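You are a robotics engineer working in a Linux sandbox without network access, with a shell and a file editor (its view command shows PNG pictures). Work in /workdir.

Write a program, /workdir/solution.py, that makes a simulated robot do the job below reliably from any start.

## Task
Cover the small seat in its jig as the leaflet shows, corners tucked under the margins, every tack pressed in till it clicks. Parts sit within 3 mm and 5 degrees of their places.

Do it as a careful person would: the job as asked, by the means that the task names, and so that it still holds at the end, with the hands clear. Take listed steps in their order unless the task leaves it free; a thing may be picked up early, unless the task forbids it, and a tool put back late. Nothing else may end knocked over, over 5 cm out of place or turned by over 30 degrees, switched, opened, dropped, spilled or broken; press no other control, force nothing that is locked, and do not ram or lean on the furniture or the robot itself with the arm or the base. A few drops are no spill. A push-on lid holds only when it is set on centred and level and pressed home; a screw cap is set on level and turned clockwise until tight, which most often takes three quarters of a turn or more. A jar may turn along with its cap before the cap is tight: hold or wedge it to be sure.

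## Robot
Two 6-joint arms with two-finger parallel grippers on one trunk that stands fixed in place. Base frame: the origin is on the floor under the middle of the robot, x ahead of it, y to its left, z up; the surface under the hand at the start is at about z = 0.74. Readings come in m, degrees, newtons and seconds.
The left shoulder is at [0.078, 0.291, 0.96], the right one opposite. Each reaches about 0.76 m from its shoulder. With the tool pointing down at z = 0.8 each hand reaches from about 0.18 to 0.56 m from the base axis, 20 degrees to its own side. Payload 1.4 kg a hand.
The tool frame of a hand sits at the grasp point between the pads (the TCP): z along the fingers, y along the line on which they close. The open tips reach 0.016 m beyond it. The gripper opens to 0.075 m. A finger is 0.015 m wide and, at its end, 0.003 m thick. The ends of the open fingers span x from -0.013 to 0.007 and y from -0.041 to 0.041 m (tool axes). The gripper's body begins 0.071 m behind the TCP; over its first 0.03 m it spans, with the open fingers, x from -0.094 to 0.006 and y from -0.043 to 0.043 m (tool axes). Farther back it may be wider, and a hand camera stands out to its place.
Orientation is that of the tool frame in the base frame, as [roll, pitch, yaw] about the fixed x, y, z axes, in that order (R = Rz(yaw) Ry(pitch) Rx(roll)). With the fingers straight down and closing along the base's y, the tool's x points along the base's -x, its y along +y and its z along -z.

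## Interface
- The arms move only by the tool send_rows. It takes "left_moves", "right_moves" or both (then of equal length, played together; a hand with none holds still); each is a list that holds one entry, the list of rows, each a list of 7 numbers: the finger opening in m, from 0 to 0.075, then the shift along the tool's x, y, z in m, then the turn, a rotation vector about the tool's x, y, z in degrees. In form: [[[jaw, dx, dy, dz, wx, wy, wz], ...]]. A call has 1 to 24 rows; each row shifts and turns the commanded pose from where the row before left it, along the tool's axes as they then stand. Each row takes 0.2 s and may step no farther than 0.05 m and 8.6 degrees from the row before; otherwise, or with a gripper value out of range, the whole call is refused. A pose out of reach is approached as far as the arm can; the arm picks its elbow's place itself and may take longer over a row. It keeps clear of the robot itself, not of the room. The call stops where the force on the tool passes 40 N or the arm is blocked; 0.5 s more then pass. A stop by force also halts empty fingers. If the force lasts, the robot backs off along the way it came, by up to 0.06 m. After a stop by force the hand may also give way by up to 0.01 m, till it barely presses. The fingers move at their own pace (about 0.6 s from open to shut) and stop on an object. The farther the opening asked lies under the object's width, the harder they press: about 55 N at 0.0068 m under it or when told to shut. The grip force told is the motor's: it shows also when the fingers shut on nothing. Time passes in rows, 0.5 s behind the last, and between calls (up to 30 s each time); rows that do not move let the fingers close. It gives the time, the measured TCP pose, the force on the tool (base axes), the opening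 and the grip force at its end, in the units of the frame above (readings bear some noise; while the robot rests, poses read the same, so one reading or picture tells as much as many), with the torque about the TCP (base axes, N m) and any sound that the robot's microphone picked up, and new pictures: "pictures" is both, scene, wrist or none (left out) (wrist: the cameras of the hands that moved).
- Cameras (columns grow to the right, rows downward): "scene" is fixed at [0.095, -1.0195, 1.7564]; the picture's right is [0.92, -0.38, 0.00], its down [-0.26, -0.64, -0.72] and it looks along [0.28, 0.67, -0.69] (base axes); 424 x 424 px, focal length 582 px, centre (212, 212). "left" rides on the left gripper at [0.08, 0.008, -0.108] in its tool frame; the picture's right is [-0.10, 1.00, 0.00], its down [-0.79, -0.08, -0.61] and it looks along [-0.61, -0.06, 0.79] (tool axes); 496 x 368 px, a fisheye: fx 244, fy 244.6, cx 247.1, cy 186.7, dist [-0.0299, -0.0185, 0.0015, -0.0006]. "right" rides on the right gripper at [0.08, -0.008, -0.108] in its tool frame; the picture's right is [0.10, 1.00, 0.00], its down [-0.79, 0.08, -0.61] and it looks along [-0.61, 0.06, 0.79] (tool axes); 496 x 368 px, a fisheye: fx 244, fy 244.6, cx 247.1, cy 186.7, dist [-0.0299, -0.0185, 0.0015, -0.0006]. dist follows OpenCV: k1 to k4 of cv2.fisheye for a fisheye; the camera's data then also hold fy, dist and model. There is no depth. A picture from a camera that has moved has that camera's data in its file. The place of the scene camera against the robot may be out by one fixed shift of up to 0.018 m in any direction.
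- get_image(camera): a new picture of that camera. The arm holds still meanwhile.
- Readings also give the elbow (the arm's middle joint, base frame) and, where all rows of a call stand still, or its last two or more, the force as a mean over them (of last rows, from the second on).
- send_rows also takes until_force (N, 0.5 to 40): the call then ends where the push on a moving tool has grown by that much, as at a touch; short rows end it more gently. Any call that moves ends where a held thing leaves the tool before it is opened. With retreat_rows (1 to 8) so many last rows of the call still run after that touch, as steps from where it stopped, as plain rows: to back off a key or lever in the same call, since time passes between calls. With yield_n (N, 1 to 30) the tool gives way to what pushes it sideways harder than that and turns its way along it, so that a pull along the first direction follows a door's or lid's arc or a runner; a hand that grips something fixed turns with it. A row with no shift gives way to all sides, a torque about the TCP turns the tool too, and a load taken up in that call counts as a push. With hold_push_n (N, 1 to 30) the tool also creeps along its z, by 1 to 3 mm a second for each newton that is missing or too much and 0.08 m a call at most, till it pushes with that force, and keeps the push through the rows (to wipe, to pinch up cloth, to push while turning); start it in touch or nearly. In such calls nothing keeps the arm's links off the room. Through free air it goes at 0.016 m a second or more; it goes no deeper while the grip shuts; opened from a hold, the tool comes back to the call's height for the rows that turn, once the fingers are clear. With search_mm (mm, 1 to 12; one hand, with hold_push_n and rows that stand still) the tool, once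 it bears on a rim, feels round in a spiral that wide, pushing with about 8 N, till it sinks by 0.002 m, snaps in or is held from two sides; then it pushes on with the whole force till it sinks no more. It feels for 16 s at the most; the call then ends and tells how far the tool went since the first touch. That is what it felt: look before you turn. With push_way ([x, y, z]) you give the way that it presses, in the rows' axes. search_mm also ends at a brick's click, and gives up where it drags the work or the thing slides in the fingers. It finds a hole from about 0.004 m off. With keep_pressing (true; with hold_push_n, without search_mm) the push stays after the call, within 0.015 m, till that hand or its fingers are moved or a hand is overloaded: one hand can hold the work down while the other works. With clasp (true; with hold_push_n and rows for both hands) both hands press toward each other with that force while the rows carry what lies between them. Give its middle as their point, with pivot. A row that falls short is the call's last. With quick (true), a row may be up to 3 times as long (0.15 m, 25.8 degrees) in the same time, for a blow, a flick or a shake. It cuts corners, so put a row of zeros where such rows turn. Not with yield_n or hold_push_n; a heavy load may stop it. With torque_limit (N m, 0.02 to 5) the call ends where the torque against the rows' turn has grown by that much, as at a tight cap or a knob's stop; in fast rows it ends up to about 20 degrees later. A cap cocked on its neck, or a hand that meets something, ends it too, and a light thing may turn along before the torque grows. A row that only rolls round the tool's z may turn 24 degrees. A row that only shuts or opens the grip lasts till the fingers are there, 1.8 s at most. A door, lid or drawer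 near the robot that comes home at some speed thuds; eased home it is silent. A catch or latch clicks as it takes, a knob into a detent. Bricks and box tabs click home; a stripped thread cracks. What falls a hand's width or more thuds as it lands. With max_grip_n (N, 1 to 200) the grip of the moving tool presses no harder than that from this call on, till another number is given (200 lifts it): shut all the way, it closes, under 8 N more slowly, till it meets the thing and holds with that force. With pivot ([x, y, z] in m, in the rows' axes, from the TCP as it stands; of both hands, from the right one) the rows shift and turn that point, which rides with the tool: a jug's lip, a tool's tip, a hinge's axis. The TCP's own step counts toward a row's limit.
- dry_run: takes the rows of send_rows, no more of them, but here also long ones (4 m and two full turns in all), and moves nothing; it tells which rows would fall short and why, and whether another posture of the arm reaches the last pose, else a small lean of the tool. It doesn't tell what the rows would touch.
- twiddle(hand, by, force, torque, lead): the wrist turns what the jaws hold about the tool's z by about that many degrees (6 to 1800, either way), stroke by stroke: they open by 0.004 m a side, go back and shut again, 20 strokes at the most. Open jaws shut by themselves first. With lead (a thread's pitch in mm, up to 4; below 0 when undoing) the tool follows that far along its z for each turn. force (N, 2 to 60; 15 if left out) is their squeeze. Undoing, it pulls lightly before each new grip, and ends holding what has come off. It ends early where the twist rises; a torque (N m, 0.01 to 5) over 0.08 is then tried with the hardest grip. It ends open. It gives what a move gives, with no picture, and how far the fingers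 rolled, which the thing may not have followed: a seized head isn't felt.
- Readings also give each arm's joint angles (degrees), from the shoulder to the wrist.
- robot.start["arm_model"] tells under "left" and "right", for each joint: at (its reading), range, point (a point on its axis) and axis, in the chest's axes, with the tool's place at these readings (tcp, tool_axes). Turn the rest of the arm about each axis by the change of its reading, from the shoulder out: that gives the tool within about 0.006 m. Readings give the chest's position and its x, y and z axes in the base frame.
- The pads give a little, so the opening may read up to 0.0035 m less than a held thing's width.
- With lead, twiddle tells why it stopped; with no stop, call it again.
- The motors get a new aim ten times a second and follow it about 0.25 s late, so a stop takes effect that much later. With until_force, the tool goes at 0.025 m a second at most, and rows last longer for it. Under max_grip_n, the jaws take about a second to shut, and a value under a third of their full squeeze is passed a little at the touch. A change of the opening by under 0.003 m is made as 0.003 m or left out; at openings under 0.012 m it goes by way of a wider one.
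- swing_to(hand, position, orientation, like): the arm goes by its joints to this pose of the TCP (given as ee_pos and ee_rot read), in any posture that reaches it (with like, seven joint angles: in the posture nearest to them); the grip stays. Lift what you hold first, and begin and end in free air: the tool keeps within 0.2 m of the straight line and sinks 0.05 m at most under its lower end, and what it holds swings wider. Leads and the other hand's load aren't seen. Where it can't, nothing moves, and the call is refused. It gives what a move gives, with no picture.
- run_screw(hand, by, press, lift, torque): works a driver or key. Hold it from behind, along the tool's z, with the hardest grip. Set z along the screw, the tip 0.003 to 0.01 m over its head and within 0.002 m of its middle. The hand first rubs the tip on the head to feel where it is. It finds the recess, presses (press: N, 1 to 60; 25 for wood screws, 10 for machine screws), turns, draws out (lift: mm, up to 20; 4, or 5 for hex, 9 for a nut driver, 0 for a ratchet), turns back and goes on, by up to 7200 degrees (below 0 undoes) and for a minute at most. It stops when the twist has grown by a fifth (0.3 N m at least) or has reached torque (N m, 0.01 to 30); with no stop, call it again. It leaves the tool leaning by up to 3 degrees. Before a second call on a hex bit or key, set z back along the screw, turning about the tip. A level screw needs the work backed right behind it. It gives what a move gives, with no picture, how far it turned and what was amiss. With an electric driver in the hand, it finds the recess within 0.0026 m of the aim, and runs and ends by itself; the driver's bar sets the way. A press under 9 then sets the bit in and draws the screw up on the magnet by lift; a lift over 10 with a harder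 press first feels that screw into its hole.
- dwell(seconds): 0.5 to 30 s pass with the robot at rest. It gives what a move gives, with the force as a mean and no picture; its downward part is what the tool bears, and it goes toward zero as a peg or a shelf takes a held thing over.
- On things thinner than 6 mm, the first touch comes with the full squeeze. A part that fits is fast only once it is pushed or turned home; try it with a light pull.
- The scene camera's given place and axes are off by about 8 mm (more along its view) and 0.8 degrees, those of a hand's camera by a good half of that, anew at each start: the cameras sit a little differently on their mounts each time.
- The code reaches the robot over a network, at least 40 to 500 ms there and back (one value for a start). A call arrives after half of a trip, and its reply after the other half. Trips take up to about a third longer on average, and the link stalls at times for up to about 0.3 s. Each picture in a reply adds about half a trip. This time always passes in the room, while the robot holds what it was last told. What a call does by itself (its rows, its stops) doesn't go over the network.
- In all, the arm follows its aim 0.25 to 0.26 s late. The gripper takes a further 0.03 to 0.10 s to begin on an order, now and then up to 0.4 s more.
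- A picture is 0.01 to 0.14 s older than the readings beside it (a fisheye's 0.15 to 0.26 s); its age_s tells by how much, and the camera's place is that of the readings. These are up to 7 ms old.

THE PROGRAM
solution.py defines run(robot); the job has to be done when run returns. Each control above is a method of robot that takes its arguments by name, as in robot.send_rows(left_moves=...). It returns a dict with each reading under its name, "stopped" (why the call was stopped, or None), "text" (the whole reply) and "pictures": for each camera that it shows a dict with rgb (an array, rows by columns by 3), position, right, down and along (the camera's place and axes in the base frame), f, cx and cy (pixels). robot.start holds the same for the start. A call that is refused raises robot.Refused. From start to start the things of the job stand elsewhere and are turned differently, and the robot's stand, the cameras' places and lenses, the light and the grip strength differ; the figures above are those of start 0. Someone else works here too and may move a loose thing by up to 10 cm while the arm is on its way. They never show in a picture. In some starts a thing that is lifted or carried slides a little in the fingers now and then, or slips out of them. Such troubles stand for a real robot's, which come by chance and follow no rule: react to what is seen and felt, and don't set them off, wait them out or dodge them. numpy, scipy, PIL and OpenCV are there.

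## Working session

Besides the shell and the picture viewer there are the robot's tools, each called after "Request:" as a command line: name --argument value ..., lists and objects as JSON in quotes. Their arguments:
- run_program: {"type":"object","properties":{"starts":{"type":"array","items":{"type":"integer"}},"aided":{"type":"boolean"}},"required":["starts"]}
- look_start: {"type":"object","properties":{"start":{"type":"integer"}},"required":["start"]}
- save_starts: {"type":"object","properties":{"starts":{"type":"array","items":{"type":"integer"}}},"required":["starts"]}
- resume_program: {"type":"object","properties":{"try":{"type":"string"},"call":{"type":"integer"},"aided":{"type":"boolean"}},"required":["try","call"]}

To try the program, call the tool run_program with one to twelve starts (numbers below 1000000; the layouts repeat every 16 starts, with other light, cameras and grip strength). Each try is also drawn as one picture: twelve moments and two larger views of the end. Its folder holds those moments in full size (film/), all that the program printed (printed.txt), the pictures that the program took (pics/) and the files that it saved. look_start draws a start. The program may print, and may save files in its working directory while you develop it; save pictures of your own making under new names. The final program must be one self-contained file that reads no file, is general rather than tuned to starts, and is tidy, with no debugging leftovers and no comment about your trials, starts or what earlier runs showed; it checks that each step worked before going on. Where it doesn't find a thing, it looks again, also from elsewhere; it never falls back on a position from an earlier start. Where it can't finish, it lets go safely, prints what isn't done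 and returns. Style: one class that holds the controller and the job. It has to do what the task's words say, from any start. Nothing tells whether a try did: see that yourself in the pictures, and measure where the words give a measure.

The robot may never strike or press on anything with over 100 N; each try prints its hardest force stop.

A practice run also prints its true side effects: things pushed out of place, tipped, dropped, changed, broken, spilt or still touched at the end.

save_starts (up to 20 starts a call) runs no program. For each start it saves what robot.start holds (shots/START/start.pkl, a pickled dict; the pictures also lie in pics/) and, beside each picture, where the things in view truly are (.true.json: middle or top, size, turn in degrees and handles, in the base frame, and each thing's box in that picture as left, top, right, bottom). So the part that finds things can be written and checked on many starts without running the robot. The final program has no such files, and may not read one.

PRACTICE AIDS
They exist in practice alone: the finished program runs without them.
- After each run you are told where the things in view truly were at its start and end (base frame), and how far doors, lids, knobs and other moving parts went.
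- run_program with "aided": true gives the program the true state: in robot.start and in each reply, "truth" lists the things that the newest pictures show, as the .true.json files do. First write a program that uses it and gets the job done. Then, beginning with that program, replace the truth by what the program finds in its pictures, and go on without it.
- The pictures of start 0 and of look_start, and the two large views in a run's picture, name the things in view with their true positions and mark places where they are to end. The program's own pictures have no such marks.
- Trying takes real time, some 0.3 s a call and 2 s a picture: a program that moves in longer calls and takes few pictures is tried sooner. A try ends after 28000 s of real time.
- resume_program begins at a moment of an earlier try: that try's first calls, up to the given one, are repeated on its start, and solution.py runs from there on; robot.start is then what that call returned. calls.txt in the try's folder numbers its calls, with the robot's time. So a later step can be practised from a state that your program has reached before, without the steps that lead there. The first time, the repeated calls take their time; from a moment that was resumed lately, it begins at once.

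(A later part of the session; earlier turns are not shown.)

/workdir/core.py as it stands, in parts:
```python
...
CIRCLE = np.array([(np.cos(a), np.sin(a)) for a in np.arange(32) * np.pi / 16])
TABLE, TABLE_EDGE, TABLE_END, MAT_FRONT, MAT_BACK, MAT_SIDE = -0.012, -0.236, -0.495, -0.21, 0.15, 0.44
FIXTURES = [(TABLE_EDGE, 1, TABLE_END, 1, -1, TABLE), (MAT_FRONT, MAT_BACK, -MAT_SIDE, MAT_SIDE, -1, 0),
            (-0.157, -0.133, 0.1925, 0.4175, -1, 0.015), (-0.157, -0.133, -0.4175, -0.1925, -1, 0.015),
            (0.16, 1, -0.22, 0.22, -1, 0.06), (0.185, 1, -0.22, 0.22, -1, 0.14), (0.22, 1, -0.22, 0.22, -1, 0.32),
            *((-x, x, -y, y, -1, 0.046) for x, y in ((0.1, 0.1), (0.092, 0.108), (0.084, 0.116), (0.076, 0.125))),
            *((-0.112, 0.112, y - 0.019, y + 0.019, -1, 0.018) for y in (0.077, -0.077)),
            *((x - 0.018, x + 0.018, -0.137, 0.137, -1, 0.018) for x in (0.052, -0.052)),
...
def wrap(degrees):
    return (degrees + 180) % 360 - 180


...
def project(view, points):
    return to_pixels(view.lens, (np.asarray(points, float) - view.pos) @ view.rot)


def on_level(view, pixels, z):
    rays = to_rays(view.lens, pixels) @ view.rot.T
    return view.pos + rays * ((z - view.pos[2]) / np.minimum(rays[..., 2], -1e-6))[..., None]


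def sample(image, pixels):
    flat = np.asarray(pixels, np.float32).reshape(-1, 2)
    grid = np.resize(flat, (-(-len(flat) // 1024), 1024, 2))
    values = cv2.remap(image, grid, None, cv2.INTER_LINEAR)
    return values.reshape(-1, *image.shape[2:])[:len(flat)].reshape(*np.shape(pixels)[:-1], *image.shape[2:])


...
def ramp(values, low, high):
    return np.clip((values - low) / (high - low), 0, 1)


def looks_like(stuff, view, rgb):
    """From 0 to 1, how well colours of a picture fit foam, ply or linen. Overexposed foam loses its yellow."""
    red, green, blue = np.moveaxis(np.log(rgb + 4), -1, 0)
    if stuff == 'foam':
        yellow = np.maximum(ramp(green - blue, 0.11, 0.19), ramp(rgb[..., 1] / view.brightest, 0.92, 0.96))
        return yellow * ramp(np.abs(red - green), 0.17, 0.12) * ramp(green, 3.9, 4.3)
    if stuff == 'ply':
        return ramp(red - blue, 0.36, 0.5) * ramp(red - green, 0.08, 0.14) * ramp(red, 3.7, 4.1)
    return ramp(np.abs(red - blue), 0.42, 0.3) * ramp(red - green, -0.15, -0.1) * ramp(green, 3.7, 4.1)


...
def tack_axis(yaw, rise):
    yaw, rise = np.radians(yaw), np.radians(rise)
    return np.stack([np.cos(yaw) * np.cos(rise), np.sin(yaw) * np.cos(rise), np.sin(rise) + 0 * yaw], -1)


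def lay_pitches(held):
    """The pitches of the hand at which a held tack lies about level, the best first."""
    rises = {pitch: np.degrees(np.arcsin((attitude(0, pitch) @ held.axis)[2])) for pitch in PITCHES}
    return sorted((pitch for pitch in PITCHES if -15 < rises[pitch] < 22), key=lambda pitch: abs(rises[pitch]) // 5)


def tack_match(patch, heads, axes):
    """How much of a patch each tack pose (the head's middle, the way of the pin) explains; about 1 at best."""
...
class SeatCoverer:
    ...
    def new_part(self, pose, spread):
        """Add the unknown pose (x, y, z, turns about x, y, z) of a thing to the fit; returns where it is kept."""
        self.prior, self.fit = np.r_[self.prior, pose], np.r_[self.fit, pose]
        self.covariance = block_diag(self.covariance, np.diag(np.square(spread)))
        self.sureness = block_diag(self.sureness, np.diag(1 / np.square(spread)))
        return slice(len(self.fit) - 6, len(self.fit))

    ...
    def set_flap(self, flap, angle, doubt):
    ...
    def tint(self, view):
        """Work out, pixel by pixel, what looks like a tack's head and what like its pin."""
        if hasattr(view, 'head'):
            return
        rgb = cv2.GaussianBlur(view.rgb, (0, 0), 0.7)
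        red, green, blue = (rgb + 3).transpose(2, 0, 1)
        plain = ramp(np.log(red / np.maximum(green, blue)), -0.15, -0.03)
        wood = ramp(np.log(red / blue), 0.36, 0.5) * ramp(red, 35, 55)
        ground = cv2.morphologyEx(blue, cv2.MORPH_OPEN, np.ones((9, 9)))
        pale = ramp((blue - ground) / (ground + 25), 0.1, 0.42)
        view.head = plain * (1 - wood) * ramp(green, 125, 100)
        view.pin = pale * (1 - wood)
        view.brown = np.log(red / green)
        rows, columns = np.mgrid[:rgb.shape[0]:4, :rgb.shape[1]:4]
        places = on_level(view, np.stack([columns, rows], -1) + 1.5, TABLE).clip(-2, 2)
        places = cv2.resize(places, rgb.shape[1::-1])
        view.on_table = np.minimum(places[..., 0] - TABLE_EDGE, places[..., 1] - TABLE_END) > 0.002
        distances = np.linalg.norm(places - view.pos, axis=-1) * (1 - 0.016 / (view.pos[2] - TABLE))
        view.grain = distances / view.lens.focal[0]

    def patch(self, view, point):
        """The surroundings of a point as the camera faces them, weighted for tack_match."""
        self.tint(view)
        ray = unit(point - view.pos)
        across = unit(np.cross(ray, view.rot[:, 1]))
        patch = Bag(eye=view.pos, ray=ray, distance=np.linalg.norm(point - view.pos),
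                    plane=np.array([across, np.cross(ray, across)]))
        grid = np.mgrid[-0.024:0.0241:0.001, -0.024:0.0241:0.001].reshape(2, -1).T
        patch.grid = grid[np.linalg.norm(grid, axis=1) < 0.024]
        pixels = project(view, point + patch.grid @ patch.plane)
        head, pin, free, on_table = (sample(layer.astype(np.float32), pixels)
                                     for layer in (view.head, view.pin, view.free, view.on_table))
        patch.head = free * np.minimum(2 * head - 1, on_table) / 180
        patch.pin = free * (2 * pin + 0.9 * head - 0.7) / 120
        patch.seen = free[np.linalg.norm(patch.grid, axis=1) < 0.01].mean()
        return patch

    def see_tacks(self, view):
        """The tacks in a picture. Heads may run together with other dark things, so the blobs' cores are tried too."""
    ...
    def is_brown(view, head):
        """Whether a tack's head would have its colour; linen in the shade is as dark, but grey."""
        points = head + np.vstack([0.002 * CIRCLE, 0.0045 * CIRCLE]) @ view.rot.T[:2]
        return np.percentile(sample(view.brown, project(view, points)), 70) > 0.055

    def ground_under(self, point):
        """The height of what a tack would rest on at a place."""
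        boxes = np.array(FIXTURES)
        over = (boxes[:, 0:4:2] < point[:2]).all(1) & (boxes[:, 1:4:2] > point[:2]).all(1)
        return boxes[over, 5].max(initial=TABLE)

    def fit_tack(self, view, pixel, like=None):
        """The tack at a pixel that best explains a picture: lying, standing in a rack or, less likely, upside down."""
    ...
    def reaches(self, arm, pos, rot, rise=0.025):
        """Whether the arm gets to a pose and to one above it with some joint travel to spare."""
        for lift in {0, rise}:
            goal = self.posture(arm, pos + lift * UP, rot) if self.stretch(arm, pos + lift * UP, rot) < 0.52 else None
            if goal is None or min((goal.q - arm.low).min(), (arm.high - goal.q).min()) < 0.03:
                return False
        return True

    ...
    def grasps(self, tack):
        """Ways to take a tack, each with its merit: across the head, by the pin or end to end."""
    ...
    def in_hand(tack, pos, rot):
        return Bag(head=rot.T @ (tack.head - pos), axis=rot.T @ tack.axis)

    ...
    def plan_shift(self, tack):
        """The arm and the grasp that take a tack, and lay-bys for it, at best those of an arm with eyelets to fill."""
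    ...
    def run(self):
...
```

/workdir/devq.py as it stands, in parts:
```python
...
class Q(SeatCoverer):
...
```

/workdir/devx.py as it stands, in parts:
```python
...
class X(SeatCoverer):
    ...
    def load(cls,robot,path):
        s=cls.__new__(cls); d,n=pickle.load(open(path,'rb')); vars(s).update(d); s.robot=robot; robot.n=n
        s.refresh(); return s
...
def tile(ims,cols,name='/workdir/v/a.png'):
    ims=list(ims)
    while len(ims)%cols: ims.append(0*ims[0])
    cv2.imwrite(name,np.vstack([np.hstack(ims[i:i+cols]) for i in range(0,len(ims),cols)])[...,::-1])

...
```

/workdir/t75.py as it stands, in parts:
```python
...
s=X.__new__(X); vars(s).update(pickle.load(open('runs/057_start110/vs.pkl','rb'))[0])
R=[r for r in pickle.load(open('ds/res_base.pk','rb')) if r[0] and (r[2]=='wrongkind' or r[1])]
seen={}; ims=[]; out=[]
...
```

View /workdir/v/a.png

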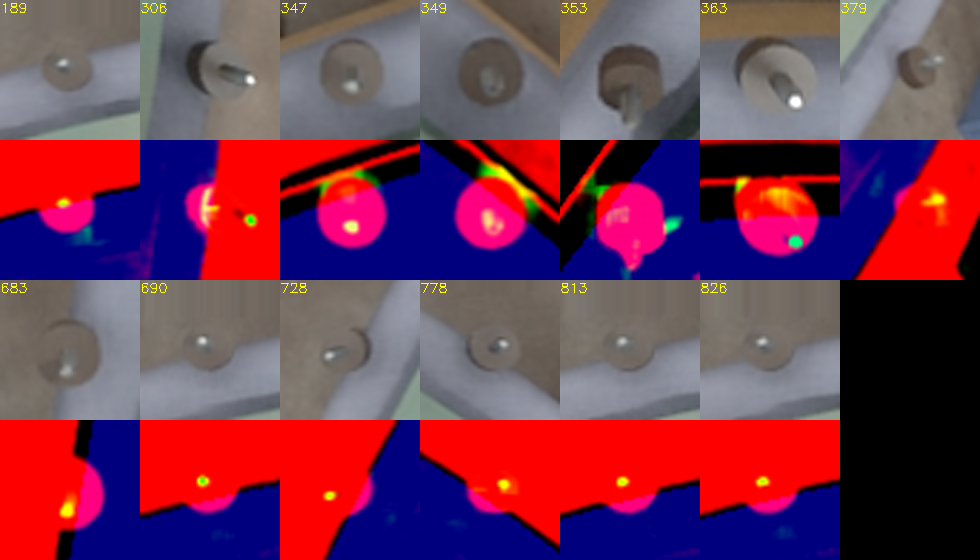

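```bash
cd /workdir && cat > t89.py <<'EOF'
import sys,glob,time
from devx import *
s=X.__new__(X); vars(s).update(pickle.load(open('runs/057_start110/vs.pkl','rb'))[0])
out=[]
for f in sorted(glob.glob('ds/0*.pkl')):
    P={0:[],1:[]};T=[]
    for d in pickle.load(open(f,'rb')):
        if d.distance>0.2: continue
        v=d.view; v.rgb=v.rgb.astype(np.float32)
        if hasattr(v,'head'): del v.head
        s.tint(v); rgb=cv2.GaussianBlur(v.rgb,(0,0),0.7)+3; br=np.log(rgb[...,2]/rgb[...,0]); 
        pts=np.c_[np.full(40,-0.224),np.linspace(-0.44,0.44,40),np.full(40,TABLE)]; px=project(v,pts); ok=(sample(v.free,px)>0)&(np.linalg.norm(pts-v.pos,axis=1)<0.25)
        T+=list(sample(br,px)[ok])
        for t in d.truth:
            if t['loc'][2]<0.03 and np.linalg.norm((t['loc']-d.place)[:2])<0.04 and t['tilt']<160 and sample(v.free,project(v,t['loc'][None]))[0]:
                m=s.fit_tack(v,project(v,t['loc']))
                if m.score>0.9 and np.linalg.norm(m.head+0.007*m.axis-t['loc'])<0.003 and abs(m.axis[2])<0.5:
                    px=project(v,m.head+np.outer(np.arange(0.007,0.016,0.001),m.axis))
                    pin=sample(v.pin,px)
                    P[int(m.head[0]+0.012*m.axis[0]<MAT_FRONT or abs(m.head[1])>MAT_SIDE)]+=list(sample(br,px)[pin>0.4])
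    q=lambda a:(len(a),np.round(np.percentile(a,[10,50,90]),2).tolist()) if len(a) else None
    print(f[3:-4],'table',q(T),'pin on table',q(P[1]),'pin on mat',q(P[0]))
V,d=pickle.load(open('q211.pkl','rb'))
for n in (347,349,353):
    v=V[f'{n}_right']; rgb=cv2.GaussianBlur(v.rgb,(0,0),0.7)+3; br=np.log(rgb[...,2]/rgb[...,0]); s.tint(v)
    c=project(v,np.array([-0.231,-0.274,-0.008])).round().astype(int); w=np.s_[c[1]-20:c[1]+20,c[0]-20:c[0]+20]
    print(n,q(br[w][v.pin[w]>0.4]),'table',np.percentile(br[w],80))
EOF
python t89.py
```

```text
047_start10 table None pin on table None pin on mat None
047_start11 table (161, [0.17, 0.18, 0.2]) pin on table (18, [0.03, 0.03, 0.04]) pin on mat (142, [-0.01, 0.02, 0.04])
047_start12 table (243, [0.09, 0.13, 0.21]) pin on table (18, [0.03, 0.05, 0.05]) pin on mat (265, [-0.09, -0.02, 0.04])
047_start13 table (129, [0.08, 0.1, 0.11]) pin on table (9, [-0.07, -0.07, -0.05]) pin on mat (128, [-0.12, -0.04, -0.02])
047_start14 table (251, [0.16, 0.19, 0.2]) pin on table (53, [-0.08, -0.03, 0.04]) pin on mat (170, [-0.01, 0.03, 0.05])
047_start15 table None pin on table None pin on mat None
047_start8 table (120, [0.16, 0.19, 0.21]) pin on table (9, [0.04, 0.04, 0.05]) pin on mat (179, [0.01, 0.03, 0.05])
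047_start9 table (299, [0.01, 0.06, 0.15]) pin on table (51, [-0.23, -0.17, -0.01]) pin on mat (115, [-0.11, -0.05, -0.0])
051_start10 table (180, [0.15, 0.18, 0.21]) pin on table (44, [-0.05, 0.0, 0.05]) pin on mat (140, [-0.01, 0.01, 0.03])
051_start15 table (126, [0.16, 0.17, 0.19]) pin on table (18, [0.02, 0.03, 0.04]) pin on mat (171, [-0.02, -0.0, 0.02])
051_start2 table None pin on table None pin on mat None
051_start3 table (172, [0.14, 0.17, 0.19]) pin on table (36, [0.04, 0.05, 0.07]) pin on mat (126, [0.01, 0.03, 0.05])
051_start9 table (148, [0.14, 0.17, 0.2]) pin on table (35, [-0.02, 0.06, 0.08]) pin on mat (141, [-0.03, 0.03, 0.05])
051_start904 table (125, [0.09, 0.16, 0.2]) pin on table (9, [-0.02, -0.0, 0.01]) pin on mat (174, [-0.09, 0.02, 0.05])
051_start909 table None pin on table None pin on mat None
051_start913 table (182, [0.14, 0.17, 0.2]) pin on table (18, [-0.03, 0.02, 0.04]) pin on mat (136, [0.0, 0.04, 0.07])
057_start100 table (185, [0.15, 0.17, 0.2]) pin on table (18, [0.02, 0.03, 0.06]) pin on mat (135, [-0.02, 0.01, 0.05])
057_start102 table (139, [0.16, 0.18, 0.2]) pin on table (18, [0.01, 0.02, 0.02]) pin on mat (144, [-0.06, -0.01, 0.03])
057_start110 table (381, [0.14, 0.18, 0.2]) pin on table (156, [-0.06, -0.03, 0.01]) pin on mat (180, [-0.03, 0.0, 0.03])
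057_start112 table (245, [0.16, 0.18, 0.2]) pin on table (9, [0.03, 0.04, 0.05]) pin on mat (170, [-0.01, 0.03, 0.06])
347 (64, [-0.06, 0.03, 0.13]) table 0.18501501
349 (127, [-0.22, -0.05, 0.13]) table 0.17248395
353 (48, [0.06, 0.15, 0.2]) table 0.18270604
```

```bash
cd /workdir && cat > t90.py <<'EOF'
# gathers the views of tacks near the table's edge
import sys,glob,time
from devx import *
out=[]
for f in sorted(glob.glob('ds/0*.pkl')):
    for d in pickle.load(open(f,'rb')):
        v=d.view
        for t in d.truth:
            if t['loc'][2]<0.03 and t['loc'][0]<-0.216 and np.linalg.norm((t['loc']-d.place)[:2])<(0.04 if d.distance<0.2 else 0.12) and sample(v.free,project(v,t['loc'][None]))[0]:
                out.append(Bag(view=v,loc=t['loc'],up=t['tilt']>160,name=f'{d.run[:3]}_{d.run[9:]}_{d.n}',close=d.distance<0.2))
V,d=pickle.load(open('q211.pkl','rb'))
for n in (189,306,347,349,353,363,379,683,690,728,778,813,826):
    p=np.array([-0.2305,-0.274,-0.001]) if n<365 else np.array([-0.237,-0.277,-0.001])
    out.append(Bag(view=V[f'{n}_right'],loc=p,up=True,name=f'211_{n}',close=n in (347,349,353,683)))
for o in out:
    for k in ('head','pin','brown','on_table','grain'): vars(o.view).pop(k,None)
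    o.view.rgb=o.view.rgb.astype(np.float16)
pickle.dump(out,open('edge.pkl','wb')); print(len(out),sum(o.up for o in out),sum(o.close for o in out))
EOF
python t90.py
cat > t91.py <<'EOF'
import sys,glob,time,copy
from devx import *
from collections import Counter
s=X.__new__(X); vars(s).update(pickle.load(open('runs/057_start110/vs.pkl','rb'))[0])
res=[];ims=[]
for o in pickle.load(open(os.environ.get('SET','edge.pkl'),'rb')):
    v=copy.copy(o.view); v.rgb=v.rgb.astype(np.float32)
    c=project(v,o.loc); keep=np.zeros_like(v.free); cv2.circle(keep,tuple(int(u) for u in c),60,1,-1); v.free=v.free*keep
    m=min(s.see_tacks(v),key=lambda k:np.linalg.norm(k.head+0.007*k.axis-o.loc),default=None)
    e=np.linalg.norm(m.head+0.007*m.axis-o.loc) if m else 1
    kind='miss' if e>0.02 else 'wrongkind' if (m.axis[2]>0.85)!=o.up else 'off' if e>0.005 else 'ok'
    res.append((o.close,o.up,kind,e,m.score if m else 0))
    if kind!='ok':
        t=m or s.fit_tack(v,c)
        print(o.name,o.close,'up' if o.up else 'lying',kind,(o.loc*1000).round(),round(t.score,2),t.axis.round(2) if t.score else '',round(e*1000,1))
        r=26; g=lambda im:cv2.resize(cv2.getRectSubPix(im.astype(np.float32),(2*r+1,2*r+1),tuple(map(float,c))),(130,130),interpolation=cv2.INTER_CUBIC)
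        a=(255*(g(v.rgb)/220).clip(0,1)**0.6).astype(np.uint8); b=(255*np.dstack([g(v.head),g(v.pin),0.5*g(v.on_table)]).clip(0,1)).astype(np.uint8)
        cv2.putText(a,o.name,(0,12),0,0.42,(255,255,0)); ims.append(np.vstack([a,b]))
print(sorted(Counter(r[:3] for r in res).items()),'err',round(np.mean([r[3] for r in res if r[0] and r[2]=='ok'])*1000,2),'score',np.percentile([r[4] for r in res if r[0] and r[2]=='ok'],[5,25,50]).round(2))
if ims: tile(ims,10)
EOF
time python t91.py
```

```text
100 32 64
047_14_166 False lying miss [-225.  388.   -4.] 0.89 [0.56 0.83 0.  ] 1000
047_9_162 False lying off [-222. -420.   -4.] 0.99 [-0.88 -0.48  0.  ] 14.1
047_9_523 True lying wrongkind [-224. -244.   -4.] 1.05 [0. 0. 1.] 7.4
051_15_176 False lying off [-222.  157.   -4.] 1.1 [-0.94  0.35  0.  ] 5.9
051_3_157 False up wrongkind [-231. -274.   -1.] 0.86 [-0.99 -0.11  0.  ] 4.9
057_100_183 False up wrongkind [-225. -315.   -1.] 1.18 [-0.75 -0.66  0.  ] 6.2
211_189 False up wrongkind [-230. -274.   -1.] 0.81 [-1.   -0.02  0.  ] 5.6
211_306 False up miss [-230. -274.   -1.] 0.53 [-1.   -0.09  0.  ] 1000
211_349 True up wrongkind [-230. -274.   -1.] 0.98 [-0.92 -0.38  0.  ] 6.7
211_353 True up wrongkind [-230. -274.   -1.] 1.16 [-0.95  0.3   0.  ] 7.3
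211_363 False up miss [-230. -274.   -1.] 0.59 [-0.96  0.29  0.  ] 1000
211_379 False up miss [-237. -277.   -1.] 0.59 [0. 0. 1.] 1000
211_683 True up miss [-237. -277.   -1.] 0.56 [0. 0. 1.] 1000
211_690 False up miss [-237. -277.   -1.] 0.35 [-0.71 -0.71  0.  ] 1000
211_728 False up miss [-237. -277.   -1.] 0.34 [-0.74 -0.68  0.  ] 1000
211_778 False up miss [-237. -277.   -1.] 0.39 [-0.76  0.65  0.  ] 1000
211_813 False up miss [-237. -277.   -1.] 0.39 [-0.74 -0.68  0.  ] 1000
211_826 False up miss [-237. -277.   -1.] 0.38 [-0.71 -0.7   0.  ] 1000
[((False, False, 'miss'), 1), ((False, False, 'off'), 2), ((False, False, 'ok'), 19), ((False, True, 'miss'), 8), ((False, True, 'ok'), 3), ((False, True, 'wrongkind'), 3), ((True, False, 'ok'), 45), ((True, False, 'wrongkind'), 1), ((True, True, 'miss'), 1), ((True, True, 'ok'), 15), ((True, True, 'wrongkind'), 2)] err 1.24 score [1.05 1.16 1.28]
real	0m6.352s
user	0m5.427s
sys	0m1.121s
```

View /workdir/v/a.png

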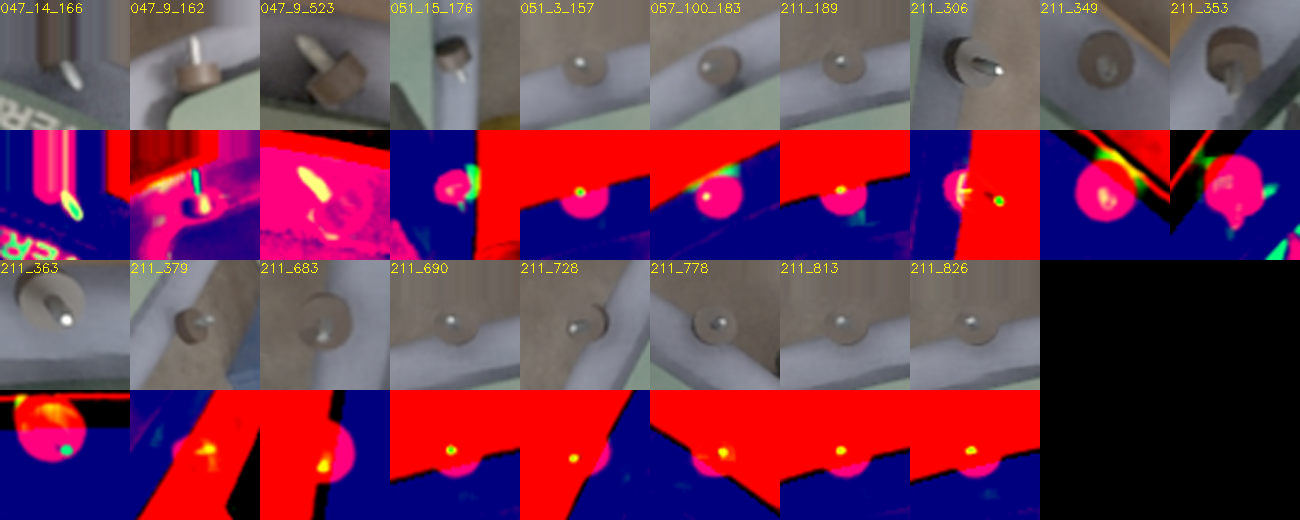

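```bash
cd /workdir && cp core.py old_core15.py && python - <<'EOF'
s=open('core.py').read()
old=s[s.index("        rgb = cv2.GaussianBlur(view.rgb, (0, 0), 0.7)\n        red, green, blue = (rgb + 3)"):s.index("    def patch(self, view, point):")]
new='''        rgb = cv2.GaussianBlur(view.rgb, (0, 0), 0.7)
        rows, columns = np.mgrid[:rgb.shape[0]:4, :rgb.shape[1]:4]
        places = on_level(view, np.stack([columns, rows], -1) + 1.5, TABLE).clip(-2, 2)
        places = cv2.resize(places, rgb.shape[1::-1])
        inside = np.minimum(places[..., 0] - TABLE_EDGE, places[..., 1] - TABLE_END)
        view.on_table = inside > 0.002
        distances = np.linalg.norm(places - view.pos, axis=-1) * (1 - 0.016 / (view.pos[2] - TABLE))
        view.grain = distances / view.lens.focal[0]
        red, green, blue = (rgb + 3).transpose(2, 0, 1)
        plain = ramp(np.log(red / np.maximum(green, blue)), -0.15, -0.03)
        wood = ramp(np.log(red / blue), 0.36, 0.5) * ramp(red, 35, 55)
        ground = cv2.morphologyEx(blue, cv2.MORPH_OPEN, np.ones((9, 9)))
        pale = ramp((blue - ground) / (ground + 25), 0.1, 0.42)
        import os; E=lambda k,d: float(os.environ.get(k,d))
        if E('RED',0):
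            ground = cv2.morphologyEx(red, cv2.MORPH_OPEN, np.ones((9, 9)))
            pale = np.where(inside < 0.008, np.minimum(pale, ramp((red - ground) / (ground + 25), E('R0',0.05), E('R1',0.3))), pale)
        if E('BLUE',0): pale = pale * ramp(np.log(blue/red), 0.15, 0.08)
        if E('BAND',0): pale = np.where(abs(inside + 0.001) < E('BAND',0), np.minimum(pale, 0.2), pale)
        view.head = plain * (1 - wood) * ramp(green, 125, 100)
        view.pin = pale * (1 - wood)
        view.brown = np.log(red / green)

'''
s=s.replace(old,new)
s=s.replace("np.minimum(2 * head - 1, on_table) / 180","np.minimum(2 * head - 1, np.maximum(on_table, float(__import__('os').environ.get('OFF',0)))) / 180")
open('core.py','w').write(s)
EOF
for e in "OFF=0.5" "RED=1" "BLUE=1" "BAND=0.003" "OFF=0.5 RED=1" "OFF=0.7 RED=1" "OFF=0.5 BLUE=1 BAND=0.002"; do echo "== $e"; env $e python t91.py; done
```

```text
== OFF=0.5
047_14_166 False lying miss [-225.  388.   -4.] 0.89 [0.56 0.83 0.  ] 1000
047_9_162 False lying off [-222. -420.   -4.] 0.99 [-0.88 -0.48  0.  ] 14.1
047_9_523 True lying wrongkind [-224. -244.   -4.] 1.05 [0. 0. 1.] 7.4
051_15_176 False lying off [-222.  157.   -4.] 1.1 [-0.94  0.35  0.  ] 5.9
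057_100_183 False up wrongkind [-225. -315.   -1.] 1.18 [-0.75 -0.66  0.  ] 6.2
211_306 False up wrongkind [-230. -274.   -1.] 0.86 [-1.  -0.1  0. ] 8.2
211_353 True up wrongkind [-230. -274.   -1.] 1.17 [-0.95  0.32  0.  ] 7.4
211_363 False up wrongkind [-230. -274.   -1.] 0.76 [-0.75 -0.66  0.  ] 13.6
211_379 False up miss [-237. -277.   -1.] 1.08 [0. 0. 1.] 1000
211_728 False up miss [-237. -277.   -1.] 0.77 [-0.63 -0.78  0.  ] 1000
211_778 False up miss [-237. -277.   -1.] 0.74 [-0.64  0.77  0.  ] 1000
[((False, False, 'miss'), 1), ((False, False, 'off'), 2), ((False, False, 'ok'), 19), ((False, True, 'miss'), 3), ((False, True, 'ok'), 8), ((False, True, 'wrongkind'), 3), ((True, False, 'ok'), 45), ((True, False, 'wrongkind'), 1), ((True, True, 'ok'), 17), ((True, True, 'wrongkind'), 1)] err 1.22 score [1.   1.17 1.27]
== RED=1
047_14_166 False lying miss [-225.  388.   -4.] 0.89 [0.56 0.83 0.  ] 1000
047_9_162 False lying off [-222. -420.   -4.] 0.99 [-0.88 -0.48  0.  ] 14.1
047_9_523 True lying wrongkind [-224. -244.   -4.] 1.05 [0. 0. 1.] 7.4
051_15_176 False lying off [-222.  157.   -4.] 1.03 [-0.93  0.36  0.  ] 5.9
051_3_157 False up wrongkind [-231. -274.   -1.] 0.86 [-0.99 -0.11  0.  ] 4.9
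211_189 False up wrongkind [-230. -274.   -1.] 0.81 [-1.   -0.08  0.  ] 5.7
211_306 False up miss [-230. -274.   -1.] 0.52 [-1.   -0.09  0.  ] 1000
211_353 True up wrongkind [-230. -274.   -1.] 1.12 [ 0.52 -0.85  0.  ] 7.4
211_363 False up miss [-230. -274.   -1.] 0.59 [-0.96  0.29  0.  ] 1000
211_379 False up miss [-237. -277.   -1.] 0.49 [0. 0. 1.] 1000
211_683 True up miss [-237. -277.   -1.] 0.5 [0. 0. 1.] 1000
211_690 False up miss [-237. -277.   -1.] 0.34 [-0.71 -0.71  0.  ] 1000
211_728 False up miss [-237. -277.   -1.] 0.33 [-0.74 -0.68  0.  ] 1000
211_778 False up miss [-237. -277.   -1.] 0.38 [-0.81  0.58  0.  ] 1000
211_813 False up miss [-237. -277.   -1.] 0.38 [-0.73 -0.68  0.  ] 1000
211_826 False up miss [-237. -277.   -1.] 0.37 [-0.71 -0.7   0.  ] 1000
[((False, False, 'miss'), 1), ((False, False, 'off'), 2), ((False, False, 'ok'), 19), ((False, True, 'miss'), 8), ((False, True, 'ok'), 4), ((False, True, 'wrongkind'), 2), ((True, False, 'ok'), 45), ((True, False, 'wrongkind'), 1), ((True, True, 'miss'), 1), ((True, True, 'ok'), 16), ((True, True, 'wrongkind'), 1)] err 1.23 score [1.05 1.16 1.27]
== BLUE=1
047_14_166 False lying miss [-225.  388.   -4.] 0.89 [0.56 0.83 0.  ] 1000
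047_9_162 False lying off [-222. -420.   -4.] 0.99 [-0.88 -0.48  0.  ] 14.1
047_9_523 True lying wrongkind [-224. -244.   -4.] 1.05 [0. 0. 1.] 7.4
051_15_176 False lying off [-222.  157.   -4.] 1.02 [-0.99  0.14  0.  ] 6.9
051_3_157 False up wrongkind [-231. -274.   -1.] 0.86 [-0.99 -0.11  0.  ] 4.9
057_100_183 False up wrongkind [-225. -315.   -1.] 1.16 [-0.77 -0.64  0.  ] 6.4
211_189 False up wrongkind [-230. -274.   -1.] 0.81 [-1.   -0.02  0.  ] 5.6
211_306 False up miss [-230. -274.   -1.] 0.53 [-1.   -0.09  0.  ] 1000
211_349 True up wrongkind [-230. -274.   -1.] 0.97 [-0.92 -0.38  0.  ] 6.7
211_353 True up wrongkind [-230. -274.   -1.] 1.07 [-0.96  0.29  0.  ] 7.3
211_363 False up miss [-230. -274.   -1.] 0.59 [-0.96  0.29  0.  ] 1000
211_379 False up miss [-237. -277.   -1.] 0.59 [0. 0. 1.] 1000
211_683 True up miss [-237. -277.   -1.] 0.56 [0. 0. 1.] 1000
211_690 False up miss [-237. -277.   -1.] 0.35 [-0.71 -0.71  0.  ] 1000
211_728 False up miss [-237. -277.   -1.] 0.34 [-0.74 -0.68  0.  ] 1000
211_778 False up miss [-237. -277.   -1.] 0.39 [-0.76  0.65  0.  ] 1000
211_813 False up miss [-237. -277.   -1.] 0.39 [-0.74 -0.68  0.  ] 1000
211_826 False up miss [-237. -277.   -1.] 0.38 [-0.71 -0.7   0.  ] 1000
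[((False, False, 'miss'), 1), ((False, False, 'off'), 2), ((False, False, 'ok'), 19), ((False, True, 'miss'), 8), ((False, True, 'ok'), 3), ((False, True, 'wrongkind'), 3), ((True, False, 'ok'), 45), ((True, False, 'wrongkind'), 1), ((True, True, 'miss'), 1), ((True, True, 'ok'), 15), ((True, True, 'wrongkind'), 2)] err 1.23 score [1.05 1.16 1.27]
== BAND=0.003
047_14_166 False lying miss [-225.  388.   -4.] 0.89 [0.56 0.83 0.  ] 1000
047_9_162 False lying off [-222. -420.   -4.] 0.96 [-0.87 -0.5   0.  ] 14.1
047_9_523 True lying wrongkind [-224. -244.   -4.] 1.05 [0. 0. 1.] 7.4
051_15_176 False lying off [-222.  157.   -4.] 1.04 [-0.89  0.45  0.  ] 5.3
051_3_157 False up wrongkind [-231. -274.   -1.] 0.79 [-1.   -0.04  0.  ] 5.2
211_189 False up wrongkind [-230. -274.   -1.] 0.76 [-1.   -0.01  0.  ] 5.8
211_306 False up miss [-230. -274.   -1.] 0.53 [-1.   -0.09  0.  ] 1000
211_353 True up wrongkind [-230. -274.   -1.] 1.12 [-0.95  0.3   0.  ] 7.3
211_363 False up miss [-230. -274.   -1.] 0.52 [-0.96  0.27  0.  ] 1000
211_379 False up miss [-237. -277.   -1.] 0.59 [0. 0. 1.] 1000
211_683 True up miss [-237. -277.   -1.] 0.39 [-1.   -0.01  0.  ] 1000
211_690 False up miss [-237. -277.   -1.] 0.35 [-0.71 -0.71  0.  ] 1000
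211_728 False up miss [-237. -277.   -1.] 0.34 [-0.74 -0.68  0.  ] 1000
211_778 False up miss [-237. -277.   -1.] 0.39 [-0.76  0.65  0.  ] 1000
211_813 False up miss [-237. -277.   -1.] 0.39 [-0.74 -0.68  0.  ] 1000
211_826 False up miss [-237. -277.   -1.] 0.38 [-0.71 -0.7   0.  ] 1000
[((False, False, 'miss'), 1), ((False, False, 'off'), 2), ((False, False, 'ok'), 19), ((False, True, 'miss'), 8), ((False, True, 'ok'), 4), ((False, True, 'wrongkind'), 2), ((True, False, 'ok'), 45), ((True, False, 'wrongkind'), 1), ((True, True, 'miss'), 1), ((True, True, 'ok'), 16), ((True, True, 'wrongkind'), 1)] err 1.23 score [1.02 1.16 1.27]
== OFF=0.5 RED=1
047_14_166 False lying miss [-225.  388.   -4.] 0.89 [0.56 0.83 0.  ] 1000
047_9_162 False lying off [-222. -420.   -4.] 0.99 [-0.88 -0.48  0.  ] 14.1
047_9_523 True lying wrongkind [-224. -244.   -4.] 1.05 [0. 0. 1.] 7.4
051_15_176 False lying off [-222.  157.   -4.] 1.03 [-0.93  0.36  0.  ] 5.9
211_306 False up wrongkind [-230. -274.   -1.] 0.86 [-1.  -0.1  0. ] 8.2
211_353 True up wrongkind [-230. -274.   -1.] 1.18 [ 0.53 -0.85  0.  ] 7.1
211_363 False up off [-230. -274.   -1.] 0.85 [0. 0. 1.] 5.4
211_379 False up miss [-237. -277.   -1.] 0.9 [-0.14 -0.99  0.  ] 1000
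211_728 False up miss [-237. -277.   -1.] 0.77 [-0.66 -0.75  0.  ] 1000
211_778 False up miss [-237. -277.   -1.] 0.74 [-0.63  0.77  0.  ] 1000
211_826 False up wrongkind [-237. -277.   -1.] 0.68 [-0.78 -0.63  0.  ] 4.9
[((False, False, 'miss'), 1), ((False, False, 'off'), 2), ((False, False, 'ok'), 19), ((False, True, 'miss'), 3), ((False, True, 'off'), 1), ((False, True, 'ok'), 8), ((False, True, 'wrongkind'), 2), ((True, False, 'ok'), 45), ((True, False, 'wrongkind'), 1), ((True, True, 'ok'), 17), ((True, True, 'wrongkind'), 1)] err 1.22 score [1.   1.17 1.27]
== OFF=0.7 RED=1
047_14_166 False lying miss [-225.  388.   -4.] 0.89 [0.56 0.83 0.  ] 1000
047_9_162 False lying miss [-222. -420.   -4.] 0.9 [-0.8 -0.6  0. ] 1000
047_9_523 True lying wrongkind [-224. -244.   -4.] 1.05 [0. 0. 1.] 7.8
051_15_176 False lying off [-222.  157.   -4.] 1.03 [-0.93  0.36  0.  ] 5.9
211_306 False up wrongkind [-230. -274.   -1.] 1.01 [-0.99 -0.15  0.  ] 8.3
211_353 True up wrongkind [-230. -274.   -1.] 1.21 [ 0.54 -0.84  0.  ] 7.0
211_363 False up off [-230. -274.   -1.] 0.98 [0. 0. 1.] 5.4
211_379 False up miss [-237. -277.   -1.] 1.16 [-0.15 -0.99  0.  ] 1000
211_728 False up miss [-237. -277.   -1.] 0.95 [-0.56 -0.83  0.  ] 1000
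[((False, False, 'miss'), 2), ((False, False, 'off'), 1), ((False, False, 'ok'), 19), ((False, True, 'miss'), 2), ((False, True, 'off'), 1), ((False, True, 'ok'), 10), ((False, True, 'wrongkind'), 1), ((True, False, 'ok'), 45), ((True, False, 'wrongkind'), 1), ((True, True, 'ok'), 17), ((True, True, 'wrongkind'), 1)] err 1.22 score [1.02 1.19 1.28]
== OFF=0.5 BLUE=1 BAND=0.002
047_14_166 False lying miss [-225.  388.   -4.] 0.89 [0.56 0.83 0.  ] 1000
047_9_162 False lying off [-222. -420.   -4.] 0.99 [-0.88 -0.48  0.  ] 14.1
047_9_523 True lying wrongkind [-224. -244.   -4.] 1.05 [0. 0. 1.] 7.4
051_15_176 False lying off [-222.  157.   -4.] 0.96 [-0.96  0.29  0.  ] 6.5
057_100_183 False up wrongkind [-225. -315.   -1.] 1.14 [-0.76 -0.65  0.  ] 6.3
211_306 False up wrongkind [-230. -274.   -1.] 0.86 [-1.  -0.1  0. ] 8.2
211_353 True up wrongkind [-230. -274.   -1.] 1.17 [ 0.56 -0.83  0.  ] 6.9
211_363 False up wrongkind [-230. -274.   -1.] 0.76 [-0.75 -0.66  0.  ] 13.5
211_379 False up miss [-237. -277.   -1.] 1.08 [0. 0. 1.] 1000
211_728 False up miss [-237. -277.   -1.] 0.77 [-0.63 -0.78  0.  ] 1000
211_778 False up miss [-237. -277.   -1.] 0.74 [-0.64  0.77  0.  ] 1000
[((False, False, 'miss'), 1), ((False, False, 'off'), 2), ((False, False, 'ok'), 19), ((False, True, 'miss'), 3), ((False, True, 'ok'), 8), ((False, True, 'wrongkind'), 3), ((True, False, 'ok'), 45), ((True, False, 'wrongkind'), 1), ((True, True, 'ok'), 17), ((True, True, 'wrongkind'), 1)] err 1.22 score [1.   1.17 1.27]
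```

```bash
cd /workdir && cp old_core15.py core.py && python - <<'EOF'
s=open('core.py').read()
old=s[s.index("        rgb = cv2.GaussianBlur(view.rgb, (0, 0), 0.7)\n        red, green, blue = (rgb + 3)"):s.index("    def patch(self, view, point):")]
new='''        rgb = cv2.GaussianBlur(view.rgb, (0, 0), 0.7)
        rows, columns = np.mgrid[:rgb.shape[0]:4, :rgb.shape[1]:4]
        places = on_level(view, np.stack([columns, rows], -1) + 1.5, TABLE).clip(-2, 2)
        places = cv2.resize(places, rgb.shape[1::-1])
        inside = np.minimum(places[..., 0] - TABLE_EDGE, places[..., 1] - TABLE_END)
        view.on_table = inside > 0.002
        distances = np.linalg.norm(places - view.pos, axis=-1) * (1 - 0.016 / (view.pos[2] - TABLE))
        view.grain = distances / view.lens.focal[0]
        red, green, blue = (rgb + 3).transpose(2, 0, 1)
        plain = ramp(np.log(red / np.maximum(green, blue)), -0.15, -0.03)
        wood = ramp(np.log(red / blue), 0.36, 0.5) * ramp(red, 35, 55)
        # A strip of table between a head and the table's edge is a streak like a pin in blue, but not in red.
        pale = np.minimum(ramp(streaks(blue), 0.1, 0.42), np.maximum(ramp(streaks(red), 0.05, 0.3), inside > 0.008))
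        view.head = plain * (1 - wood) * ramp(green, 125, 100)
        view.pin = pale * (1 - wood)
        view.brown = np.log(red / green)

'''
s=s.replace(old,new)
s=s.replace("np.minimum(2 * head - 1, on_table) / 180","np.minimum(2 * head - 1, 0.5 + 0.5 * on_table) / 180")
s=s.replace('''        """The surroundings of a point as the camera faces them, weighted for tack_match."""''','''        """The surroundings of a point as the camera faces them, weighted for tack_match.

        The floor may be as brown as a head, so what shows beyond the table's edge counts half.
        """''')
s=s.replace('''def looks_like(stuff, view, rgb):''','''def streaks(layer):
    """By what share thin things in a layer of a picture are brighter than what is round them."""
    ground = cv2.morphologyEx(layer, cv2.MORPH_OPEN, np.ones((9, 9)))
    return (layer - ground) / (ground + 25)


def looks_like(stuff, view, rgb):''')
open('core.py','w').write(s)
EOF
python t91.py | tail -n 1; python t73.py v7 &
cd /workdir; cat > t92.py <<'EOF'
from devq import *
V,d=pickle.load(open('q211.pkl','rb')); s=Q.__new__(Q); vars(s).update(d)
s.boxes={'fixtures':FIXTURES}; s.ply.covered=True
for f in s.margins: s.set_flap(f,91.3,1.5); s.boxes.pop(f.name)
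s.ply.part=s.new_part(np.r_[0,0,0.043,0,0,0],[1e-3]*6)
s.note=lambda *a: print('   ',a[1:])
for head,yaw,rise in [((-0.2295,-0.274,-0.004),-157,0),((-0.2295,-0.274,-0.004),180,0),((-0.2295,-0.274,-0.004),90,0),((-0.231,-0.274,-0.008),0,90),((-0.236,-0.277,-0.008),0,90),((-0.231,0.26,-0.004),60,0),((-0.228,-0.12,-0.004),150,0)]:
    t=Bag(head=np.array(head),axis=tack_axis(yaw,rise),ground=TABLE,tries=1,score=1); s.tacks=[t]
    print(head,yaw,rise)
    G={}
    for g in s.grasps(t):
        ok=lay_pitches(s.in_hand(t,g.pos,g.rot)) and any(s.reaches(a,g.pos,g.rot,0.032) for a in s.arms.values())
        if ok: G[g.kind,round(wrap(g.yaw))]=max(G.get((g.kind,round(wrap(g.yaw))),-9),round(g.merit,1))
    print('   ',G)
    try: s.plan_shift(t)
    except Trouble as e: print(e)
EOF
python t92.py; wait
```

```text
[((False, False, 'miss'), 1), ((False, False, 'off'), 2), ((False, False, 'ok'), 19), ((False, True, 'miss'), 3), ((False, True, 'off'), 1), ((False, True, 'ok'), 8), ((False, True, 'wrongkind'), 2), ((True, False, 'off'), 1), ((True, False, 'ok'), 45), ((True, True, 'ok'), 17), ((True, True, 'wrongkind'), 1)] err 1.22 score [1.   1.17 1.27]
(-0.2295, -0.274, -0.004) -157 0
    {('head', 23): np.float64(2.5), ('pin', 23): np.float64(0.6), ('ends', -67): 2.5, ('ends', 113): 2.1}
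    ('shift', 'ends', -67, 15, 2.5, 'right')
(-0.2295, -0.274, -0.004) 180 0
    {('head', 0): 4.0, ('pin', 0): np.float64(0.6), ('ends', -90): 2.6, ('ends', 90): 2.6}
    ('shift', 'head', 360, 0, 4.0, 'right')
(-0.2295, -0.274, -0.004) 90 0
    {('head', 90): 3.9, ('head', -90): 3.9, ('pin', 90): 2.5, ('pin', -90): 2.4, ('ends', 0): 2.6}
    ('shift', 'head', 90, 0, 3.9, 'right')
(-0.231, -0.274, -0.008) 0 90
    {('head', -120): np.float64(2.2), ('head', -105): 3.4, ('head', -90): 3.4, ('head', -75): 3.4, ('head', -60): 3.4, ('head', 45): np.float64(-0.9), ('head', 60): 3.4, ('head', 90): np.float64(0.1), ('head', 105): 3.4, ('pin', -120): np.float64(-1.0), ('pin', -105): 2.1, ('pin', -90): 2.1, ('pin', -75): 2.1, ('pin', -60): 2.1, ('pin', -45): np.float64(-1.8), ('pin', 45): np.float64(-1.8), ('pin', 60): 2.1, ('pin', 75): 2.1, ('pin', 90): 2.1, ('pin', 105): 2.1}
    ('shift', 'head', -105, -30, 3.4, 'right')
(-0.236, -0.277, -0.008) 0 90
    {('head', -120): np.float64(-1.0), ('head', -105): 3.5, ('head', -90): 3.5, ('head', -75): 3.5, ('head', -60): 3.5, ('head', 60): 3.5, ('head', 90): np.float64(0.2), ('head', 105): 3.5, ('pin', -105): 2.1, ('pin', -90): 2.1, ('pin', -75): 2.1, ('pin', -60): 2.1, ('pin', -45): np.float64(-0.6), ('pin', 0): np.float64(-2.6), ('pin', 45): np.float64(-0.6), ('pin', 60): 2.1, ('pin', 75): 2.1, ('pin', 90): 2.1, ('pin', 105): 2.1}
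    ('shift', 'head', -105, -30, 3.5, 'right')
(-0.231, 0.26, -0.004) 60 0
    {('head', 60): np.float64(3.5), ('head', -120): 3.9, ('pin', 60): np.float64(0.8), ('pin', -120): np.float64(0.6), ('ends', 150): np.float64(1.4), ('ends', -30): np.float64(-1.9)}
    ('shift', 'head', 240, 0, 3.9, 'left')
(-0.228, -0.12, -0.004) 150 0
    {('head', -30): np.float64(1.0), ('pin', -30): np.float64(0.6), ('ends', -120): np.float64(1.6), ('ends', 60): np.float64(2.1)}
    ('shift', 'ends', 420, 30, np.float64(2.1), 'right')
[((False, False, 'miss'), 8), ((False, False, 'off'), 4), ((False, False, 'ok'), 187), ((False, False, 'phantom'), 24), ((False, False, 'wrongkind'), 1), ((False, True, 'ok'), 6), ((True, False, 'miss'), 4), ((True, False, 'off'), 4), ((True, False, 'ok'), 364), ((True, False, 'phantom'), 31), ((True, False, 'wrongkind'), 11), ((True, True, 'ok'), 16)]
err 1.1169083303916731
Counter({('phantom', False, '04712'): 8, ('phantom', False, '0479'): 8, ('wrongkind', False, '04711'): 4, ('phantom', False, '04713'): 4, ('phantom', False, '057110'): 4, ('miss', False, '0479'): 3, ('phantom', False, '051904'): 3, ('wrongkind', False, '04712'): 2, ('off', False, '04713'): 2, ('wrongkind', False, '0478'): 2, ('phantom', False, '051913'): 2, ('wrongkind', False, '057110'): 2, ('phantom', False, '057112'): 2, ('wrongkind', False, '04713'): 1, ('off', False, '0479'): 1, ('miss', False, '05110'): 1, ('off', False, '051913'): 1})
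```

```bash
cd /workdir && cat > t93.py <<'EOF'
# views with phantoms that the last change brought
import sys,glob,time,copy
from devx import *
s=X.__new__(X); vars(s).update(pickle.load(open('runs/057_start110/vs.pkl','rb'))[0])
new=pickle.load(open('ds/res_v7.pk','rb'))
want={(r[3],r[4]) for r in new if r[2]=='phantom'}
D=[]
for f in sorted(glob.glob('ds/0*.pkl')):
    for d in pickle.load(open(f,'rb')):
        if (d.run,d.n) in want: D.append(d)
pickle.dump(D,open('phantoms.pkl','wb'))
EOF
python t93.py; cat > t94.py <<'EOF'
import sys,glob,time,copy
from devx import *
s=X.__new__(X); vars(s).update(pickle.load(open('runs/057_start110/vs.pkl','rb'))[0])
ims=[]
for d in pickle.load(open('phantoms.pkl','rb')):
    v=d.view; v.rgb=v.rgb.astype(np.float32); A=[t['loc'] for t in d.truth]
    for k in s.see_tacks(v):
        if k.head[2]<0.03 and k.head[0]<MAT_BACK and min([np.linalg.norm(k.head-a) for a in A],default=1)>0.025:
            c=project(v,k.head); r=26; g=lambda im:cv2.resize(cv2.getRectSubPix(im.astype(np.float32),(2*r+1,2*r+1),tuple(map(float,c))),(100,100),interpolation=cv2.INTER_CUBIC)
            a=(255*(g(v.rgb)/220).clip(0,1)**0.6).astype(np.uint8); b=(255*np.dstack([g(v.head),g(v.pin),0.5*g(v.on_table)]).clip(0,1)).astype(np.uint8)
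            cv2.putText(a,f'{d.run[9:]} {k.score:.2f}',(0,12),0,0.42,(255,255,0)); cv2.putText(a,'%d %d %s'%(*(k.head[:2]*1000),'U' if k.axis[2]>.9 else 'L'),(0,95),0,0.42,(255,255,0)); ims.append(np.vstack([a,b]))
print(len(ims)); tile(ims,14)
EOF
python t94.py
```

```text
55
```

View /workdir/v/a.png

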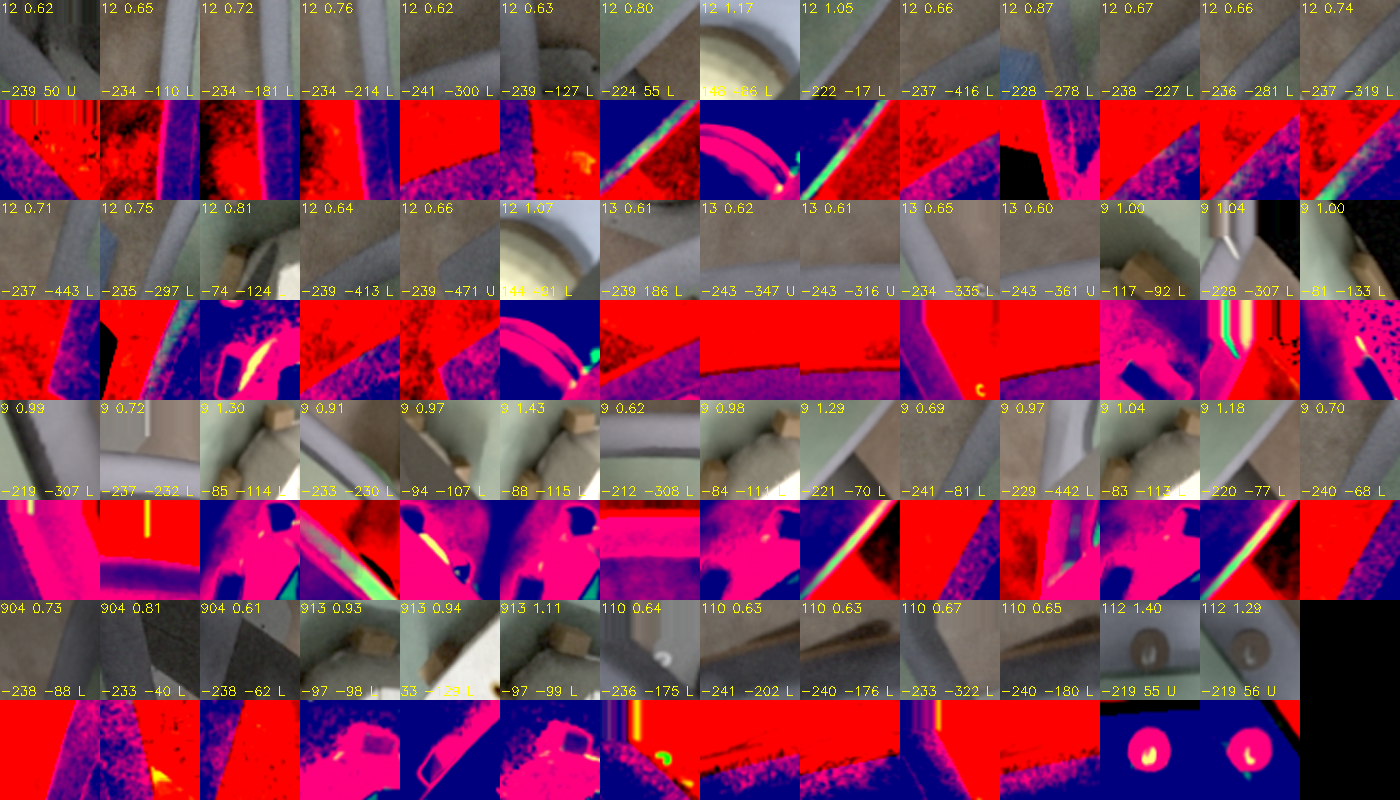

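```bash
cd /workdir && python - <<'EOF'
s=open('core.py').read()
old=s[s.index("        points = head + np.vstack([0.002 * CIRCLE, 0.0045 * CIRCLE]) @ view.rot.T[:2]"):s.index("    def ground_under(self, point):")]
new='''        pixels = project(view, head + np.vstack([0.002 * CIRCLE, 0.0045 * CIRCLE]) @ view.rot.T[:2])
        browns = sample(view.brown, pixels)[sample(view.on_table.astype(np.uint8), pixels) > 0]
        return len(browns) > 5 and np.percentile(browns, 70) > 0.055

'''
s=s.replace(old,new)
open('core.py','w').write(s)
EOF
python t91.py; python t94.py
```

```text
047_9_162 False lying off [-222. -420.   -4.] 1.0 [-0.88 -0.48  0.  ] 14.1
047_9_523 True lying off [-224. -244.   -4.] 0.95 [0.96 0.28 0.  ] 8.0
051_15_176 False lying off [-222.  157.   -4.] 1.03 [-0.93  0.36  0.  ] 5.9
211_306 False up wrongkind [-230. -274.   -1.] 0.87 [-1.  -0.1  0. ] 8.2
211_353 True up wrongkind [-230. -274.   -1.] 1.19 [ 0.53 -0.85  0.  ] 7.1
211_363 False up off [-230. -274.   -1.] 0.85 [0. 0. 1.] 5.4
211_379 False up miss [-237. -277.   -1.] 0.9 [-0.14 -0.99  0.  ] 1000
211_690 False up miss [-237. -277.   -1.] 0.8 [0. 0. 1.] 1000
211_728 False up miss [-237. -277.   -1.] 0.77 [-0.65 -0.76  0.  ] 1000
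211_778 False up miss [-237. -277.   -1.] 0.75 [-0.63  0.77  0.  ] 1000
211_813 False up miss [-237. -277.   -1.] 0.82 [0. 0. 1.] 1000
211_826 False up wrongkind [-237. -277.   -1.] 0.7 [-0.77 -0.64  0.  ] 4.9
[((False, False, 'off'), 2), ((False, False, 'ok'), 20), ((False, True, 'miss'), 5), ((False, True, 'off'), 1), ((False, True, 'ok'), 6), ((False, True, 'wrongkind'), 2), ((True, False, 'off'), 1), ((True, False, 'ok'), 45), ((True, True, 'ok'), 17), ((True, True, 'wrongkind'), 1)] err 1.22 score [1.   1.17 1.27]
20
```

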